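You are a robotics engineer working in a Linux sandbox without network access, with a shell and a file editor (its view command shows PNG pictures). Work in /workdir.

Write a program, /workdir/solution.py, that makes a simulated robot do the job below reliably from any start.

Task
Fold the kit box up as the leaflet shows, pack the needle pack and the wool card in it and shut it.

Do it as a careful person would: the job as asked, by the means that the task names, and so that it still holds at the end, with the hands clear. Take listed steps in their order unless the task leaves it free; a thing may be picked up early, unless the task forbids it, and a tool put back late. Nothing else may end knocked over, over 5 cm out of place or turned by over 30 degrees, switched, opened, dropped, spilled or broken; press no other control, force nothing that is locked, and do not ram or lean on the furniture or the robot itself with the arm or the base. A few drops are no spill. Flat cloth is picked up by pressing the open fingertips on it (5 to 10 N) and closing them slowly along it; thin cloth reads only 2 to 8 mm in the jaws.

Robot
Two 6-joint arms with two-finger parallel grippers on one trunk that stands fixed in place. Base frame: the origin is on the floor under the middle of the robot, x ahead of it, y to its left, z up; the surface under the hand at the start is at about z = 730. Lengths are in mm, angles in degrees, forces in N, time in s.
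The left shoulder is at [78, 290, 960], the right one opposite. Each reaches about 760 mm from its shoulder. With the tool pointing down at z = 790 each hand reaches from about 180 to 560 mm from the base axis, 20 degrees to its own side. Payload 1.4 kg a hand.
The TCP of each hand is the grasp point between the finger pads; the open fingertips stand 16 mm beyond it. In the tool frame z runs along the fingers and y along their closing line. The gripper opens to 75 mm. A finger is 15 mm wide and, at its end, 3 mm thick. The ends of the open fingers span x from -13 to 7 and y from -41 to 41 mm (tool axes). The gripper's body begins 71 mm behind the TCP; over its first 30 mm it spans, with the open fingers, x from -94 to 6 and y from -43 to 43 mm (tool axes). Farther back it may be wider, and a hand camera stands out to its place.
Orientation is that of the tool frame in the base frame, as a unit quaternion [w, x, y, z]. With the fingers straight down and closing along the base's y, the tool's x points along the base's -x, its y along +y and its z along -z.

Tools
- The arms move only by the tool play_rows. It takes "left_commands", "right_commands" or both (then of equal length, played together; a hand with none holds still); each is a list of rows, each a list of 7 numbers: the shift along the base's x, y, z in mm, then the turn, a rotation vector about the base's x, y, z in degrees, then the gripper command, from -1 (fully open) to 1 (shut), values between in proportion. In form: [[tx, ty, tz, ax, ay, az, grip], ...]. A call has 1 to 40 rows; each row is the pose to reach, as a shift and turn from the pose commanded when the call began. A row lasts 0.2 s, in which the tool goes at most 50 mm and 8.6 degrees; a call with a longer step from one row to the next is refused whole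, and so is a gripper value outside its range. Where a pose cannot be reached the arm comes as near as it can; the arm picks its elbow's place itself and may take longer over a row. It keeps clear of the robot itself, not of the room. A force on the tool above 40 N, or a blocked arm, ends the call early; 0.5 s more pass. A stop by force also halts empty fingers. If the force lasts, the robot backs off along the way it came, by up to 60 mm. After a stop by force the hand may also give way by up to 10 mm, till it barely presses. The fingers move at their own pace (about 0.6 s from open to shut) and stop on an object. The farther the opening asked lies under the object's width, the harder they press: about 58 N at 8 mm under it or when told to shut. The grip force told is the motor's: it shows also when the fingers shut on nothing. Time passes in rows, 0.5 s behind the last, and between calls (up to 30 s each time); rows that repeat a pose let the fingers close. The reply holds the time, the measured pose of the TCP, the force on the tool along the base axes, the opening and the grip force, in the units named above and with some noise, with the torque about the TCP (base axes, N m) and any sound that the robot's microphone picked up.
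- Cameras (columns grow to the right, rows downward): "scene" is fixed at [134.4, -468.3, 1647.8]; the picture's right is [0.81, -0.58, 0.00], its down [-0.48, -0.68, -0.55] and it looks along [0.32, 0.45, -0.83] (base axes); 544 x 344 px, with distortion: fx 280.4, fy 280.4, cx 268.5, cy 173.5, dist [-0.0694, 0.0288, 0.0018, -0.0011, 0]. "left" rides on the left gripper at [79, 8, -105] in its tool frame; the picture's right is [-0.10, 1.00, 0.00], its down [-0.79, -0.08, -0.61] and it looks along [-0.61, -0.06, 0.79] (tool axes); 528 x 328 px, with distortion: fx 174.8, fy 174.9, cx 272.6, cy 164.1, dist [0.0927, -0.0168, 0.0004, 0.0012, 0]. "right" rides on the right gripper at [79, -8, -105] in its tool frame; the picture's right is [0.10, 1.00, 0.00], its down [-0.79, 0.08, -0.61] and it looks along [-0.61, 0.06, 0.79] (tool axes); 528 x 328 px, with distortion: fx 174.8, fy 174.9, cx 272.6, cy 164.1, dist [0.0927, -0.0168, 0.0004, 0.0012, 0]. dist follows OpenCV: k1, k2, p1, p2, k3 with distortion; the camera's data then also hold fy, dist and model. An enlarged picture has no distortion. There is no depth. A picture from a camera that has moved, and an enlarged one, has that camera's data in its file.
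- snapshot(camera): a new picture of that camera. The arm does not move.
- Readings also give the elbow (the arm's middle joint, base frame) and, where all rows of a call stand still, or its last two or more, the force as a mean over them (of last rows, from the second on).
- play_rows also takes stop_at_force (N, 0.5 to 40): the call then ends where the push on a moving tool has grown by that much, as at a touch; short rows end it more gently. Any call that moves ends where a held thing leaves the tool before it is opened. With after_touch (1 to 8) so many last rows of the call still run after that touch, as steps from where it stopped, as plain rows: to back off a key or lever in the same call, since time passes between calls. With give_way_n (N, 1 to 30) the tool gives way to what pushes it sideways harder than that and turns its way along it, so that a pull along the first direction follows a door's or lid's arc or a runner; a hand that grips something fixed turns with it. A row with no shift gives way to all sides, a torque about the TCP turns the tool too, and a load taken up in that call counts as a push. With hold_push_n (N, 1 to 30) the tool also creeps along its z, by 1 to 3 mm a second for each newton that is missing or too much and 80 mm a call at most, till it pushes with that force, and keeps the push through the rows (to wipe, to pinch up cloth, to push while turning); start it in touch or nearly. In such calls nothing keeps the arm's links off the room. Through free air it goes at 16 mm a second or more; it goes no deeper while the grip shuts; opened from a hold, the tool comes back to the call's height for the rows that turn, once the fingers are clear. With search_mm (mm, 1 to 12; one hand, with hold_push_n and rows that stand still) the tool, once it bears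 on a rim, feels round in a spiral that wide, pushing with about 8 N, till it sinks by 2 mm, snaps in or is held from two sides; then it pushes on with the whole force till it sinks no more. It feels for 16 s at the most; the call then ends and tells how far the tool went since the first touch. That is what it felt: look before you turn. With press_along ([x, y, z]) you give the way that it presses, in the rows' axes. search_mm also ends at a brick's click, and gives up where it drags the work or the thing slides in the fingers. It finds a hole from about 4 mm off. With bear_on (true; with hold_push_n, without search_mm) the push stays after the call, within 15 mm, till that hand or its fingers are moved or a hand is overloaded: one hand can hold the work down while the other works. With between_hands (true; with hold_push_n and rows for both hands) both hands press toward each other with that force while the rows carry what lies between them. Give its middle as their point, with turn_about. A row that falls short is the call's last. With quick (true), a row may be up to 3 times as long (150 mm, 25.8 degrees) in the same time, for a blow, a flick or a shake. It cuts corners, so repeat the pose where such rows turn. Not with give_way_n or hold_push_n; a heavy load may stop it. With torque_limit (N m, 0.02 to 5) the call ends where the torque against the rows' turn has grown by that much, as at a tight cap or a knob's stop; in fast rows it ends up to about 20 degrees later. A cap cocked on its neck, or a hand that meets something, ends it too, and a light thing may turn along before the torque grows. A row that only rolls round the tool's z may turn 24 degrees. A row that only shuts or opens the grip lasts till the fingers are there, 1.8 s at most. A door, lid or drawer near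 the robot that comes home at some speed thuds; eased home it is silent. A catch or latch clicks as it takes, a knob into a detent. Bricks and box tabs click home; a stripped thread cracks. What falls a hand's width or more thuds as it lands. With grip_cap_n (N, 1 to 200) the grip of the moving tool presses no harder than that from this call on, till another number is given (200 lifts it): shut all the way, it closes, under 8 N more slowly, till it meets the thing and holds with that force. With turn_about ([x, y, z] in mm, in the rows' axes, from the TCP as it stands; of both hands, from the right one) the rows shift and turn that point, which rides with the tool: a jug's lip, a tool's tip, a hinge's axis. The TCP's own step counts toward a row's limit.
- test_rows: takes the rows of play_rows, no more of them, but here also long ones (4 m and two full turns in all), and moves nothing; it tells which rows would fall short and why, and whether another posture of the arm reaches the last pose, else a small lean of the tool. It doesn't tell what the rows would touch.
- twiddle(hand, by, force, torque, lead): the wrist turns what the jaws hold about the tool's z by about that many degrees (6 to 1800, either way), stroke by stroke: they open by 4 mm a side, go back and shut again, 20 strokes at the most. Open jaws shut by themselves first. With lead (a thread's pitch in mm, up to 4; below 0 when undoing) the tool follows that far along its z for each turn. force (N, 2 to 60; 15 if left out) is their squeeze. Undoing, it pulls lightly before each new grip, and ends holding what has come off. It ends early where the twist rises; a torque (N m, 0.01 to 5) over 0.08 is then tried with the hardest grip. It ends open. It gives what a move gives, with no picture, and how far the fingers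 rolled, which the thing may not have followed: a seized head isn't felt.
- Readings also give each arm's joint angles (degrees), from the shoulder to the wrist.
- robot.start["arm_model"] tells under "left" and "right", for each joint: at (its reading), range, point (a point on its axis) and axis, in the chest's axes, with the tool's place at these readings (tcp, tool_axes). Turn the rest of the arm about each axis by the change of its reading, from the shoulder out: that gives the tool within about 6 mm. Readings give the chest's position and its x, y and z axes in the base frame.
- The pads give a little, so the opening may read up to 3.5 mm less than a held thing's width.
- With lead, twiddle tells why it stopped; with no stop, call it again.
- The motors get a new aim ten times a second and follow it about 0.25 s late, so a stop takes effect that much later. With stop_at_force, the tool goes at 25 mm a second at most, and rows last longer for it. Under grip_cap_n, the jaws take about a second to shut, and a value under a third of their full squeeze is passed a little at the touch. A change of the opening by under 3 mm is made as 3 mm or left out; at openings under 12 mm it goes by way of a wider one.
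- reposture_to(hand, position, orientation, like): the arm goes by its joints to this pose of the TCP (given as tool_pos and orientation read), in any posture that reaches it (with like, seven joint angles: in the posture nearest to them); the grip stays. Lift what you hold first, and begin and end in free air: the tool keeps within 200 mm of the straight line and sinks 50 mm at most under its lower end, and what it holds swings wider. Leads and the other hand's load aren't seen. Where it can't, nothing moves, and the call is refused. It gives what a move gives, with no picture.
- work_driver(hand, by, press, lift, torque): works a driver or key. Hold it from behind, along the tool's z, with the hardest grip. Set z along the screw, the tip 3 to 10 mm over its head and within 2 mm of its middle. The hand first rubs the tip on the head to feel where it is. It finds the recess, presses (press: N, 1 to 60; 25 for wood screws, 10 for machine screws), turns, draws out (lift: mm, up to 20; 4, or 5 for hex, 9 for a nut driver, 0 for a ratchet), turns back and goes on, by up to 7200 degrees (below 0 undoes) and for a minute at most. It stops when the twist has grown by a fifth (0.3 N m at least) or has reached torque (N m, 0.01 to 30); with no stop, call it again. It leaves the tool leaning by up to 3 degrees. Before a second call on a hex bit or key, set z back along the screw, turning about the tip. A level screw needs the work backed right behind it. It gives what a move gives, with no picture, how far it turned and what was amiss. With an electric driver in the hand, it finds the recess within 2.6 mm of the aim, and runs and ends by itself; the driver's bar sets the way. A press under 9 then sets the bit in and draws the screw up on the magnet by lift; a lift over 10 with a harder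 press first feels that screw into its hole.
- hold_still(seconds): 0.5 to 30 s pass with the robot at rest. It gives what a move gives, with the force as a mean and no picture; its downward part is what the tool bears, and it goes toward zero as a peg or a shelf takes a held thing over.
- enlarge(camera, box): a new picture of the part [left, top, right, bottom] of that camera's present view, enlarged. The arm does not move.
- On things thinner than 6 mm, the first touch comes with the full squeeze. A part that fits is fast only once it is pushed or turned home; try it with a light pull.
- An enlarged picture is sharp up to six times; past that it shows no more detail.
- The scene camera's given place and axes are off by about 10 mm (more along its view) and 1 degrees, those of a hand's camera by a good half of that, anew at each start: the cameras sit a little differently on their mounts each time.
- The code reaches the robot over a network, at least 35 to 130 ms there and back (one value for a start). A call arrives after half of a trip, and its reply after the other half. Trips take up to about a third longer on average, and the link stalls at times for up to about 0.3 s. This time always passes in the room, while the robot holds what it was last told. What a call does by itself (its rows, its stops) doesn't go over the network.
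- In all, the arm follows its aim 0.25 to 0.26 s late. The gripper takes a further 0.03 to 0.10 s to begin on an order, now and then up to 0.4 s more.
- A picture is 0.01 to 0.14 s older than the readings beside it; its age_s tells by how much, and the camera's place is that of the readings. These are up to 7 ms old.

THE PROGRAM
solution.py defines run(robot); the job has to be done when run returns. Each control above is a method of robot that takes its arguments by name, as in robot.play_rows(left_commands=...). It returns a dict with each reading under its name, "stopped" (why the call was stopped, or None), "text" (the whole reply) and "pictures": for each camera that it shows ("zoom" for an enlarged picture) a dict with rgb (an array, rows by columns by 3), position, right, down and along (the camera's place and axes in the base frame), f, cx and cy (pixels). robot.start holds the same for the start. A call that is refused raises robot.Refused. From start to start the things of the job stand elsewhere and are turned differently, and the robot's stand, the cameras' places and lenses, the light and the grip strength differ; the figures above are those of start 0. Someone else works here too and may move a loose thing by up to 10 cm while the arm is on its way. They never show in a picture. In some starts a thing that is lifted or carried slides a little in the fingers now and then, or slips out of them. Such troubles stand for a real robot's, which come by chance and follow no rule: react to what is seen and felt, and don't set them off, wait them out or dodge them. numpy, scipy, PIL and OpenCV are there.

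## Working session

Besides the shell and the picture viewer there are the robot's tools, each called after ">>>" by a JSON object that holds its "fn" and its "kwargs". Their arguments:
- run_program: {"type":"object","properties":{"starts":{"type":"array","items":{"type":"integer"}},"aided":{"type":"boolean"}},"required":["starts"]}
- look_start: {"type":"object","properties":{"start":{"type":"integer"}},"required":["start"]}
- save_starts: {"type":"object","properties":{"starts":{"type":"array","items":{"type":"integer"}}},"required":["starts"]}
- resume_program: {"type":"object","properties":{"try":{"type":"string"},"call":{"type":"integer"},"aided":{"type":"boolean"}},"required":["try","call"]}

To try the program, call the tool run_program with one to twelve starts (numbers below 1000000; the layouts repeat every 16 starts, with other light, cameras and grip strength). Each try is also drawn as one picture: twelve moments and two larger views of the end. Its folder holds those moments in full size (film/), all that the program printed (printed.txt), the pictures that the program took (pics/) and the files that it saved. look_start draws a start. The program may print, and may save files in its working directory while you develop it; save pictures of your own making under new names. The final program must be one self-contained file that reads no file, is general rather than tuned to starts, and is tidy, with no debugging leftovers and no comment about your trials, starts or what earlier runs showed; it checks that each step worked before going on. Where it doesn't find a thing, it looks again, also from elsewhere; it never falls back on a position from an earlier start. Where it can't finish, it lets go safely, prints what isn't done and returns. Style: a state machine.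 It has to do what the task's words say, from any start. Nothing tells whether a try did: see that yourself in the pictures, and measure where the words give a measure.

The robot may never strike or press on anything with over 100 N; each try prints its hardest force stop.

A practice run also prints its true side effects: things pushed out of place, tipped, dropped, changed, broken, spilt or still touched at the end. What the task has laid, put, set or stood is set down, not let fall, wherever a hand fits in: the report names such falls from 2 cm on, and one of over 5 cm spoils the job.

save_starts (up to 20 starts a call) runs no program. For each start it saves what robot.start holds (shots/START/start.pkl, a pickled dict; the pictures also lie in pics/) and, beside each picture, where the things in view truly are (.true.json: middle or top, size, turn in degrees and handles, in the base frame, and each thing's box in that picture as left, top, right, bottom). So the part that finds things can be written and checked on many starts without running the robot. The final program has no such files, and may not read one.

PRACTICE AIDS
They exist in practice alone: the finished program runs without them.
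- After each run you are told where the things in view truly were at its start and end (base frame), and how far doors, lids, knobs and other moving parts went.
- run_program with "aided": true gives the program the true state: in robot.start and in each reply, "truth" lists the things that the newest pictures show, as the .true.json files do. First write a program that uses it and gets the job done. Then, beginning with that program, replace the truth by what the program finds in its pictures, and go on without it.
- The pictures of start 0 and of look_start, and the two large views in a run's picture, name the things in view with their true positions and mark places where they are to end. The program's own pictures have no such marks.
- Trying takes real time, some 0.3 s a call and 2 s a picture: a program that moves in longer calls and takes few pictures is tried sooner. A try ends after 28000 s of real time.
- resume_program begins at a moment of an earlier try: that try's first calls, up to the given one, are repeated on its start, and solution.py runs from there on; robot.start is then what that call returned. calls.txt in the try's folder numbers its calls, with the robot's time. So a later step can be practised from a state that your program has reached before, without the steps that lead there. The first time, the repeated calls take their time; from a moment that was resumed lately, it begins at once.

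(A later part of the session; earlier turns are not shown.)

```bash
cd /workdir; wc -l src/*.py; cat src/f_fold.py
```

```text
   193 src/a_geom.py
   233 src/b_arm.py
   181 src/c_box.py
   366 src/d_see.py
   117 src/dev.py
   189 src/e_move.py
   482 src/f_fold.py
   439 src/g_job.py
  2200 total


# ---------------------------------------------------------------- handling the card

def astride(crease, roll, tilt, camera_side):
    """The tool with its jaws across a crease, leant out over the flap by roll and along the crease by tilt."""
    along = np.cross(Z, crease.out)
    return turn(along * roll) @ leaning(along * np.sign(along @ camera_side), tilt)


class Stroke:
    """One finger stands on the card inside a crease; the other takes the flap's edge and rolls it over.

    A low flap only comes up part of the way. A high one is then squeezed on to the peak angle.
    """

    def __init__(self, flap, side, tilt, roll, peak, widest, load):
        length, start = flap.length, max(flap.angle, 0)
        self.flap, self.side, self.tilt, self.low = flap, side, tilt, start < 18
        self.load, self.cap = load, 15 if self.low else 13
        self.foot = min(length, (64 if start < 25 else 61) - length * cosd(max(0, start - 3)), 10 + start, widest)
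        roll, first = min(roll, asind((length - 9) / self.foot)), -3 if self.low else 0
        squeeze, self.way = 14 if self.low else 9, []
        for angle in np.linspace(first, roll, int((roll - first) / 7) + 2):
            rise = min(length, length * sind(start) + self.foot * sind(angle))
            span = np.sqrt(length ** 2 - rise ** 2) + self.foot * cosd(angle) + 1.5
            self.way.append(self.stand(angle, span).but(width=span - squeeze))
        self.span = self.way[0].width + squeeze
        self.opened = self.stand(first, min(OPEN, self.span + 13))
        self.released = self.stand(roll, OPEN)
        self.clear = self.stand(min(roll, 25), OPEN).but(55 * Z, force=(0, 0, 0))
        self.peak, self.closing = roll + asind(rise / length), []
        if rise > length * sind(55):
            self.peak = min(peak, roll + 94 + asind((self.foot * cosd(roll) - 2.4) / length))
            last = (self.foot * sind(self.peak) + 1.5 + 3 * sind(roll) * cosd(self.peak)) / sind(self.peak - roll)
            self.closing = [self.stand(roll, width) for width in np.linspace(self.way[-1].width, last, 3)[1:]]
        self.roll = roll

    def stand(self, roll, width):
        R, inward = astride(self.flap, -roll, self.tilt, self.side), -self.flap.out
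        return Aim(self.flap.point + self.foot * inward + (CARD / 2 + 3 * sind(max(roll, 0))) * Z, R, width,
                   fingertip(R, inward, width, self.tilt), -self.load * Z)


def sweeping(flap, R, angle, moment):
    """The back of the shut fingers on a standing flap: on its edge till it is upright, and then on its face."""
    point, radius = fingertip(R, -flap.out, 7), flap.length - 11
    if angle < 90:
        point, radius = fingertip(R, -flap.out, 10) - 11 * Z, flap.length
    return Aim(flap.face(angle, radius), R, 0, point, moment / radius * flap.normal(angle))


def along_flap(flap, side, slope, tilt, depth):
    """The shut fingers on a flap of this slope, so deep from its edge."""
    return Aim(flap.at(slope, flap.length - depth), astride(flap, 90 - slope, tilt, side), 0)


def lid_way(box, goal, depth, push):
    """Holding the flap of the lid, take the back wall from one angle to another."""
    way = []
    for stage in (box.toward(goal, share) for share in np.linspace(0, 1, 9)[1:]):
        flap, lid = stage.flap("lid flap", -15 * stage.away), stage.flap("lid")
        aim = along_flap(flap, -stage.away, np.clip(flap.angle, 58, 90), 15, depth)
        way.append(aim.but(force=push * lid.normal(lid.angle)))
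    return way


def side_grip(box, facing, lean):
    """The shut fingers on the near side of the tray, leant toward its front."""
    side, back = box.crease(box.pair("side")[1]), box.frames["floor"][0][:, 1]
    along = back * sind(lean) - side.radial(side.angle) * cosd(lean)
    return Aim(side.at(side.angle, 30), tool_axes(along, facing * back), 0)


def pull_way(box, shift, depth, slope):
    """Holding the inner wall, draw the front wall up against the ears."""
    way, start = [], box.angles["front wall"]
    for t in np.linspace(0, 1, 13)[1:]:
        angle = start + (90 - start) * t
        folded = box.but({"front wall": angle})
        inner, wall = folded.flap("inner wall", shift), folded.flap("front wall")
        R = astride(inner, (90 - slope) * (1 - t) - 10 * t, 0, -box.away)
        way.append(Aim(inner.point, R, 0, TIP + (inner.length - depth) * Z,
                       (0.5 + 4.3 * t) * wall.normal(angle) - 3.5 * (1 - t) * wall.radial(angle)))
    return way


def carry_way(box, shift):
    """With one open finger, bring the front wall upright and the inner wall over the ears."""
    rest, top, inner = (box.angles[name] for name in FRONT)
    way = []
    for wall, more_top, more_inner, push in ((rest, 0, 0, 0), (65, 3, 2, 1), (78, 8, 4, 2), (88, 15, 8, 2.5),
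                                             (88, 25, 15, 3), (88, 41, 25, 3.5), (88, 90, 90, 4)):
        angles = wall, min(top + more_top, 92), min(inner + more_inner, max(inner, 50))
        flap = box.but(dict(zip(FRONT, angles))).flap("inner wall", shift)
        R = astride(flap, 40, 0, -box.away)
        way.append(Aim(flap.face(flap.angle, 28), R, 46, fingertip(R, box.back, 48), push * flap.normal(flap.angle)))
    return way


def lid_push(box, back_wall, lid, push=0.0, pull=0.0):
    """The shut fingertips on the outside of the lid, at these angles of the back wall and of the lid."""
    flap = box.but({"back wall": back_wall, "lid": lid}).flap("lid")
    R = astride(flap, max(114 - flap.angle, 15), 0, -box.away)
    return Aim(flap.face(flap.angle, 65), R, 0, fingertip(R, -flap.out, 5),
               push * flap.normal(flap.angle) + pull * flap.radial(flap.angle))


def cup(box, lean, depth=None, out=0.0, force=(0, 0, 0), width=13):
    """The jaws astride the top of the front wall, so that the inner finger is a ramp for the lid's flap."""
    R, depth = leaning(-box.away, lean, -box.back), depth or width * sind(lean)
    return Aim(box.place(0, -78 - out, 54 - depth), R, width, fingertip(R, -box.back, width), force)


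class Folder(Mover):
    """The handgrips that fold the box. Each leaves in the model the angles that it should have made."""

    stopped_strokes = 0   # in a row

    @property
    def lid_hand(self):
        return "left" if self.box.back[1] > 0 else "right"

    @property
    def front_hand(self):
        return other(self.lid_hand)

    def press(self, hand, aim, force, yielding=False):
        """Come down on the card and bear on it."""
        self.travel(hand, aim.but(8 * Z), yielding)
        self.settle(hand, within=2)
        self.move(hand, aim.but(-3 * Z), aim.but(force=-force * Z), stride=6)

    def hold(self, hand, places, work, force):
        """Hold the box down at one of these places, as far as may be from the other hand's work."""
        arm, busy, options = self.arms[hand], np.vstack([bulk(other(hand), aim) for aim in work]), []
        for place, side, lean in product(places, range(-90, 91, 30), (0, 15, 30, 42)):
            R = leaning(heading(bearing(arm_foot(hand) - place) + side), lean)
            aim = Aim(place, R, 0, fingertip(R, X, 0, lean))
            loaded = aim.but(force=-force * Z)
            room = arm.room([loaded, aim.but(80 * Z)])
            if room > 3:
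                walls = self.box.standing[self.box.standing[:, 2] > place[2] + 6]
                options.append((min(gap(bulk(hand, aim), busy), 60) + 0.3 * min(room, 30)
                                + 3 * min(clearance(hand, aim, walls), 8) - 0.1 * lean - 3 * arm.bearable(loaded)[2], aim))
        self.press(hand, best(options, "hold the box down"), force, yielding=True)

    def work(self, hand, *aims, stride=10, swing=6, **options):
        """Move one hand while the other, which holds the box down, takes up its push."""
        hold, path = self.arms[other(hand)].aim, self.arms[hand].path(aims, stride, swing)
        counter = [hold.but(force=(*-0.7 * aim.force[:2], hold.force[2])) for aim in path]
        self.move_both({hand: path, other(hand): counter}, stride=50, swing=9, **options)

    def slide(self, goal, load=14):
        """Bear on the card with both hands, and slide it to another place. The fingers slip by about a tenth."""
        stages, ways = [self.box.toward(goal, share) for share in np.linspace(0, 1.12, 5)], {}
        front = (-30, 0, 25) if self.box.angles["front wall"] > 10 else (-130, -90, -50, -10)
        for hand, spots in ((self.front_hand, front), (self.lid_hand, (230, 195, 160))):
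            options = []
            for spot, across, side, lean in product(spots, (0, -35), range(-90, 91, 30), (0, 15, 30)):
                places = [box.place(across, spot, CARD) for box in stages]
                R = leaning(heading(bearing(arm_foot(hand) - places[2]) + side), lean)
                way = [Aim(place, R, 0, fingertip(R, X, 0, lean)) for place in places]
                room = self.arms[hand].room([aim.but(lift * Z) for aim in way[::2] for lift in (-20, 60)])
                if room > 3:
                    free = min(clearance(hand, aim, box.standing) for aim, box in zip(way[::2], stages[::2]))
                    apart = [gap(bulk(hand, a), bulk(other(hand), b)) for a, b in zip(way, ways.get(other(hand), ()))]
                    options.append((min(room, 25) + 3 * min(free, 8) + min([50, *apart]) + 0.1 * abs(spot - 80)
                                    + 0.2 * across - 0.05 * abs(side) - 0.1 * lean, way))
            ways[hand] = best(options, "slide the box")
        for hand, way in ways.items():
            self.press(hand, way[0], load)
        pull = {hand: 0.3 * load * unit(way[-1].place - way[0].place + 1e-3 * X) for hand, way in ways.items()}
        self.move_both({hand: [aim.but(force=pull[hand] - load * Z) for aim in way[1:]] for hand, way in ways.items()},
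                       stride=10)
        for _ in range(4):
            lags = {hand: (way[-1].place - self.arms[hand].place(way[-1].point)) * (1, 1, 0)
                    for hand, way in ways.items()}
            if all(lags[hand] @ unit(pull[hand]) < 4 for hand in HANDS):
                break
            for hand, lag in lags.items():
                pull[hand] += lag / max(8, np.linalg.norm(lag) / 1.2)
            self.move_both({hand: [way[-1].but(force=pull[hand] - load * Z)] for hand, way in ways.items()})
        for arm in self.arms.values():
            arm.rest()
        self.move_both({hand: [arm.aim, arm.aim.but(20 * Z)] for hand, arm in self.arms.items()})
        self.box = goal

    def plan_stroke(self, name, hands, spots, peak, widest):
        """The hand and the stroke that fold a crease farthest within the arms' limits; lighter after a stopped one."""
        options, press = [], 23 - 2.5 * (self.stopped_strokes % 3)
        for spot in spots:
            flap = self.box.flap(name, spot)
            along = np.cross(Z, flap.out)
            others = self.box.standing[np.linalg.norm(np.cross(self.box.standing - flap.point, along), axis=1) > 83]
            rolls = (45, 39, 33, 28) if flap.angle >= 27 else (33, 28)
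            for hand, facing, tilt, roll in product(hands, (1, -1), (0, 15, 28), rolls):
                arm, stroke = self.arms[hand], Stroke(flap, facing * along, tilt, roll, peak, widest, press)
                loaded = [stroke.opened, stroke.way[len(stroke.way) // 2], stroke.way[-1], stroke.released]
                free = [stroke.opened.but(55 * Z, force=(0, 0, 0)), stroke.clear]
                if stroke.closing and stroke.roll > peak - 95:
                    continue
                if min(arm.joints(aim)[1] for aim in loaded + free) > 0:
                    room, load = arm.room(loaded + free), min(-arm.bearable(aim)[2] for aim in loaded)
                    free_way = min(clearance(hand, aim, others) for aim in (stroke.opened, stroke.released))
                    options.append((8 * min(room, 4) + 0.1 * min(room, 20) + stroke.roll + 0.5 * stroke.peak
                                    - 0.2 * tilt + 2 * load + 2 * min(free_way, 5), (hand, stroke)))
        return best(options, f"fold the {name}")

    def stroke(self, name, hands, spots, peak, widest=np.inf):
        """Fold a level crease by one stroke, and measure it."""
        hand, stroke = self.plan_stroke(name, hands, spots, peak, widest)
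        opened, way, released, touching = stroke.opened, stroke.way, stroke.released, []
        if stroke.low:
            opened, way[0] = (aim.about(aim.point * (1, 0, 1)) for aim in (opened, way[0]))
            touching = [way[0].but(width=stroke.span, force=0.5 * way[0].force), way[0].but(width=stroke.span)]
        self.park(other(hand))
        self.approach(hand, opened.but(6 * Z, force=(0, 0, 0)), within=1.2)
        self.stopped_strokes += 1
        self.move(hand, opened.but(-3 * Z, force=(0, 0, 0)), opened.but(force=opened.force / 3), stride=9)
        for aim in (opened.but(force=opened.force / 2), *touching) if stroke.low else [opened]:
            self.move(hand, aim, grip_cap_n=stroke.cap)
        for first in range(-1, len(way), 2):
            self.move(hand, *way[max(first, 0):first + 2], swing=2.5, grip_cap_n=stroke.cap)
        for aim in stroke.closing:
            self.move(hand, aim, swing=8, grip_cap_n=24)
        self.wait(3 if stroke.closing else 1)
        self.move(hand, released.but(force=0.55 * released.force))
        self.move(hand, released.but(force=-2 * Z))
        self.move(hand, released.but(8 * Z, force=(0, 0, 0)), stroke.clear)
        self.stopped_strokes, before = 0, self.box.angles[name]
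        self.box = self.box.but({name: max(before, springback(stroke.peak))})
        self.look(hand, [name], guesses=[{name: before}] if stroke.closing else [])

    def sweep_side(self, name, force):
        """Turn a half raised side over onto the floor and press it there, so that it springs back upright."""
        box, options = self.box, []
        for hand, along, facing, tilt in product(HANDS, (-25, 0, 25), (1, -1), (0, 12, 24)):
            arm, flap = self.arms[hand], box.flap(name, along * box.back)
            R = astride(flap, 0, tilt, facing * box.back)
            way = [sweeping(flap, R, angle, min(4 * (angle - flap.angle), 35 + 1.65 * angle))
                   for angle in np.linspace(flap.angle, 140, 14)]
            before = way[0].but(14 * flap.out)
            pressed = sweeping(flap, R, 148, 0).but(force=-force * (Z + 0.22 * flap.out))
            if min(arm.joints(aim)[1] for aim in (before.but(50 * Z), pressed)) > 3:
                score = min(arm.room([before, *way[::4], pressed]), 12) - 3 * arm.bearable(pressed)[2] - 0.3 * tilt
                options.append((score + 0.05 * along * (1 if hand == self.lid_hand else -1),
                                (hand, flap, before, way, pressed)))
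        hand, flap, before, way, pressed = best(options, f"fold the {name}")
        self.travel(hand, self.above(hand, before))
        self.hold(other(hand), [box.place(0, -150 if hand == self.lid_hand else 160, CARD)], way[::4], 12)
        self.approach(hand, before)
        for part in (way[:5], way[5:10], way[10:], [pressed]):
            self.move(hand, *part, stride=10)
        self.wait(4)
        self.box = box.but({name: 90, **{ear: -22 for ear in CREASES if PANELS[ear][0] == name}})
        back = [sweeping(flap, before.R, angle, 3 * (angle - 88)) for angle in (140, 125, 110, 95, 88)]
        self.move(hand, *back, back[-1].but(14 * flap.out), stride=15)
        self.lift(hand, 40)
        self.lift(other(hand), 40)
        return hand

    def ear_way(self, hand, name, peak):
        """The poses that take an ear from above and turn it in, with the camera on the side that suits the arm."""
        side, start = PANELS[name][0], self.box.angles[name]
        box = self.box.but({side: np.clip(self.box.angles[side], 80, 89)})
        crease, axis = box.crease(name), box.crease(side).radial(box.angles[side])
        options = []
        for ahead, (facing, radius) in product(range(0, 61, 10), ((-1, 43), (1, 47))):
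            way = [Aim(crease.at(angle, radius) + 6 * axis, tool_axes(-axis, facing * crease.radial(angle)), 0)
                   for angle in np.linspace(start + ahead, peak, 16)]
            aside = max(0, crease.length * sind(ahead) - 22)
            way.insert(0, way[0].but(-aside * crease.normal(start + ahead), width=min(40 + ahead, OPEN)))
            options.append((min(self.arms[hand].room(way), 4), way))
        return best(options, f"fold the {name}")

    def fold_ear(self, hand, name, peak):
        way = self.ear_way(hand, name, peak)
        self.approach(hand, way[0].but(-28 * way[0].R[:, 2]))
        self.move(hand, way[0], stride=14)
        self.move(hand, way[1].but(width=12))
        if self.grip(hand, 0, cap=30) > 1:
            self.move(hand, *way[1:], swing=8)
            self.wait(5)
            turned = [np.linalg.norm(rotvec(aim.R @ way[-1].R.T)) for aim in way]
            self.move(hand, *[aim for aim, angle in zip(way[:0:-1], turned[:0:-1]) if angle < 68], swing=8)
            self.box = self.box.but({name: springback(peak)})
        self.let_go(hand, 20, 35)

    def take_flap(self, hand, flap, slope, tilt, *holding):
        """Take a lifted flap by its faces while the other hand holds the box. Gives how deep the jaws hold it, or 0."""
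        arm, side = self.arms[hand], -self.box.away
        edge, along = flap.face(flap.angle, flap.length), flap.radial(slope)
        spare = 7 if edge[2] < TABLE + 35 else 12
        overlap = min(max(20 - flap.length + (edge - flap.point) @ along, 15),
                      (edge[2] - TABLE - 10 * cosd(slope)) / sind(slope))
        width = overlap * np.tan(np.radians(slope - flap.angle)) + 2 * spare + 7
        first = along_flap(flap, side, slope, tilt, 0).but(
            place=edge - overlap * along + (width / 2 - spare) * flap.normal(slope), width=width)
        before = first.but((overlap + 8) * along)
        self.travel(hand, self.above(hand, before))
        self.hold(other(hand), *holding)
        self.approach(hand, before)
        self.move(hand, first, stride=12)
        self.settle(hand, within=2.5)
        if self.grip(hand, 0, cap=20) <= 1:
            return 0
        depth = overlap
        if arm.width < 5:
            depth = np.clip(flap.length - (arm.place()[2] - flap.point[2]) / sind(slope), overlap - 4, overlap + 12)
        self.move(hand, along_flap(flap, side, slope, tilt, depth), stride=10, grip_cap_n=200)
        return depth

    def pull_front(self, hand):
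        """Take the lifted inner wall, and with it bend the front wall up."""
        box, shift = self.box, -20 * self.box.away
        flap, places = box.flap("inner wall", shift), [box.place(x, 45, CARD) for x in (-15, 0, 15)]
        slope = min(flap.angle + 30, 90)
        depth = self.take_flap(hand, flap, slope, 0, places, pull_way(box, shift, 20, slope), 15)
        if depth:
            way = pull_way(box, shift, depth, slope)
            for part in (way[:4], way[4:8], way[8:]):
                self.move(hand, *part, stride=12)
            self.wait(4)
            self.move(hand, *[aim.but(force=aim.force * k) for aim, k in zip(way[10:5:-1], (0.7, 0.5, 0.3, 0.1, 0))])
            self.box = box.but({"front wall": 49, "inner wall": 26})
        self.let_go(hand, 36)
        self.lift(other(hand), 70)

    def bend_wall_top(self, hand):
        """Clamp the inner wall and the wall top together, and bend the crease below them.

        A clamp that has caught the front wall too is dragged along by it, and is then set again less deep.
        """
        box, arm = self.box, self.arms[hand]
        wall, slope = box.flap("front wall", -5 * box.away), box.angles["front wall"] + box.angles["wall top"]
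        slope += 0.87 * box.angles["inner wall"]
        angles = np.linspace(slope, wall.angle + 81, 4)[1:]

        def clamp(angle, short, width=0, down=0):
            R = astride(wall, 90 - angle, 15, -box.away)
            return Aim(wall.at(wall.angle, wall.length), R, width, TIP + short * Z, -down * Z)

        def bends(short):
            for angle in angles:
                self.move(hand, clamp(angle, short, down=4))
                if -arm.miss()[0] @ box.back > 13:
                    return False
            return True

        before = clamp(slope, 0, 28).but(66 * wall.radial(slope))
        self.travel(hand, self.above(hand, before))
        self.hold(other(hand), [box.place(0, 170, CARD)], [clamp(angle, 0) for angle in angles], 15)
        self.approach(hand, before)
        for short in (0, 2.5, 5, 7.5):
            self.move(hand, clamp(slope, short, 28), stride=15)
            self.settle(hand, within=1.2)
            if self.grip(hand, 0, cap=40) < 1:
                break
            if bends(short):
                self.wait(2)
                self.move(hand, clamp(wall.angle + 51, short, down=1))
                self.box = box.but({"front wall": wall.angle - 7, "wall top": 41, "inner wall": 16})
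                break
            self.move(hand, clamp(slope + 10, short))
            self.grip(hand, 28)
        self.let_go(hand, 26, 65)
        self.lift(other(hand), 40)

    def lock_front(self, hand):
        """Carry the inner wall over the ears, squeeze it against the front wall, and drag it down till its tabs click.

        Where the tabs stick short of their slots, the jaws take it again lower down; where they stay out, higher up.
        """
        box, shift = self.box, -20 * self.box.away
        way, wall = carry_way(box, shift), box.flap("front wall", shift)

        def squeeze(height, width, lean=0, push=0.0, down=0.0):
            R = astride(wall, lean, 0, -box.away)
            return Aim(wall.face(90, height - CARD / 2), R, width, fingertip(R, -box.back, width),
                       push * box.back - down * Z)

        before = way[0].but(-15 * box.back)
        self.travel(hand, self.above(hand, before))
        self.hold(other(hand), [box.place(x, 50, CARD) for x in (-15, 0, 15)], [*way, squeeze(12, 20)], 16)
        self.approach(hand, before)
        for aim in way:
            self.work(hand, aim)
        steps = [(32, 50, 28, 4.5, 1.5), (30, 47, 15, 4.5, 1.8), (24, 43, 4, 4, 2.5), (17, 37, 0, 3, 3.5),
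                 (12, 29, 0, 2, 4), (11, 20, 0, 2, 3)]
        for _ in range(4):
            for step in steps:
                self.work(hand, squeeze(*step), grip_cap_n=25)
            self.work(hand, squeeze(steps[-1][0], 10, push=1, down=1).but(width=0), grip_cap_n=200)
            self.wait(1)
            for cap in (200, 5):
                self.work(hand, squeeze(7, 10, push=1, down=9).but(width=0), grip_cap_n=cap)
            self.wait(1)
            if self.clicks >= 2:
                break
            steps = [(14, 34, 0, 2.5, 0), (7, 34, 0, 2.5, 2.5), (7, 22, 0, 2, 2.5)]
            if self.arms[hand].width < 11.5:
                steps = [(10, 17, 0, 1, 0), (25, 17, 0, 1, 0)]
        self.work(hand, squeeze(11, 10).but(width=30), grip_cap_n=200)
        self.box = box.but(LOCKED)
        self.let_go(hand, 30, 65)
        self.lift(other(hand), 70)

    def press_wall_top(self, hand, across):
        """Push the tabs of the inner wall home in their slots."""
        self.box = self.box.but(LOCKED)
        self.press(hand, Aim(self.box.place(across, -70, 56), leaning(-self.box.back, 0), 0), 27)
        self.wait(1)
        self.lift(hand)

    def raise_lid(self, hand):
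        """Take the lid by its lifted flap, and with it bend the back wall upright."""
        box, upright = self.box, self.box.but({"back wall": 91, "lid": 9})
        flap, places = box.flap("lid flap", -15 * box.away), [box.place(x, -10, CARD) for x in (-15, 0, 15)]
        depth = self.take_flap(hand, flap, max(flap.angle, 58), 15, places, lid_way(box, upright, 20, 0), 12)
        if depth:
            self.move(hand, *lid_way(box, upright, depth, 1.2), stride=20)
            self.wait(4)
            self.box = box.but({"back wall": 42, "lid flap": box.angles["lid flap"] - 12})
            self.move(hand, *lid_way(upright, self.box, depth, 0), stride=20)
        self.let_go(hand, 36)
        self.lift(other(hand), 70)

    def lead(self, goal):
        """Take the locked tray by its near side, and draw it along, or rock it onto its lid or back."""
        eased, options = goal.but({"tipped": 0.9 * goal.angles["tipped"]}), []
        for hand, facing, lean in product(HANDS, (1, -1), (0, 15, 30)):
            way = [side_grip(self.box.toward(eased, share), facing, lean) for share in np.linspace(0, 1, 5)]
            before, after = (aim.but(-40 * aim.R[:, 2], width=30) for aim in (way[0], way[-1]))
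            room = self.arms[hand].room([before, *way, after])
            if room > 3:
                options.append((min(room, 25) - 0.1 * lean, (hand, before, way)))
        hand, before, way = best(options, "take the tray by its side")
        self.park(other(hand))
        self.approach(hand, before, within=3)
        self.move(hand, way[0].but(width=30), stride=14)
        if self.grip(hand, 0, cap=25) > 1:
            self.move(hand, *[aim.but(force=-Z) for aim in way[1:]], stride=12, swing=4)
            self.box = goal
        self.let_go(hand, 30, 40)

    def shut_lid(self, hand):
        """Push the lid over while the other hand holds the front wall and leads the flap in behind it."""
        box, guide = self.box, other(hand)
        rest, lid = box.angles["back wall"] + 4, box.angles["lid"]
        first = lid_push(box, rest, lid)

        def step(aim, lean, down):
            counter = 1.2 * box.back - down * Z - 0.8 * aim.force * (1, 1, 0)
            self.move_both({hand: [aim], guide: [cup(box, lean, force=counter)]}, stride=12)

        self.travel(hand, first.but(30 * box.back - 70 * first.R[:, 2]))
        self.move(hand, first.but(30 * box.back))
        self.travel(guide, cup(box, 42, 5.7, 12))
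        self.settle(guide, hand, within=1.2)
        self.move(guide, cup(box, 42, 5.7, -2.5), stride=8, grip_cap_n=200)
        self.move(guide, cup(box, 42, 10, -2))
        self.move(guide, cup(box, 42, force=1.2 * box.back - 10 * Z))
        self.move(hand, first)
        for wall, angle, push, pull, lean, down in (
                (62, 3, 0.7, 0, 42, 10), (88, 12, 1.9, 0, 42, 10), (90, 25, 2, 0.6, 42, 10), (90, 38, 2, 1.1, 42, 10),
                (90, 50, 2.2, 1.2, 42, 7), (90, 62, 2.6, 1.2, 42, 7), (90, 63, 3.5, 1, 32, 5), (90, 66, 7, 1, 20, 4),
                (90, 72, 13, 0, 20, 3), (90, 78, 13, -1, 23, 2), (90, 82, 11, -1, 28, 2), (90, 84, 6, -1, 47, 0)):
            step(lid_push(box, max(wall, rest), max(angle, lid), push, pull), lean, down)
        ramp = self.arms[guide].aim
        self.move(guide, ramp.but(-35 * ramp.R[:, 2], force=(0, 0, 0)))
        self.move(hand, lid_push(box, 90, 89, 6))
        self.wait(2)
        self.box = box.but(SHUT)
        self.lift(hand, 50)

    def press_lid(self, hand):
        self.approach(hand, lid_push(self.box, self.box.angles["back wall"], self.box.angles["lid"] - 8))
        self.move(hand, lid_push(self.box, 90, 89, 10))
        self.wait(2)
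        self.box = self.box.but(SHUT)
        self.lift(hand, 50)
```

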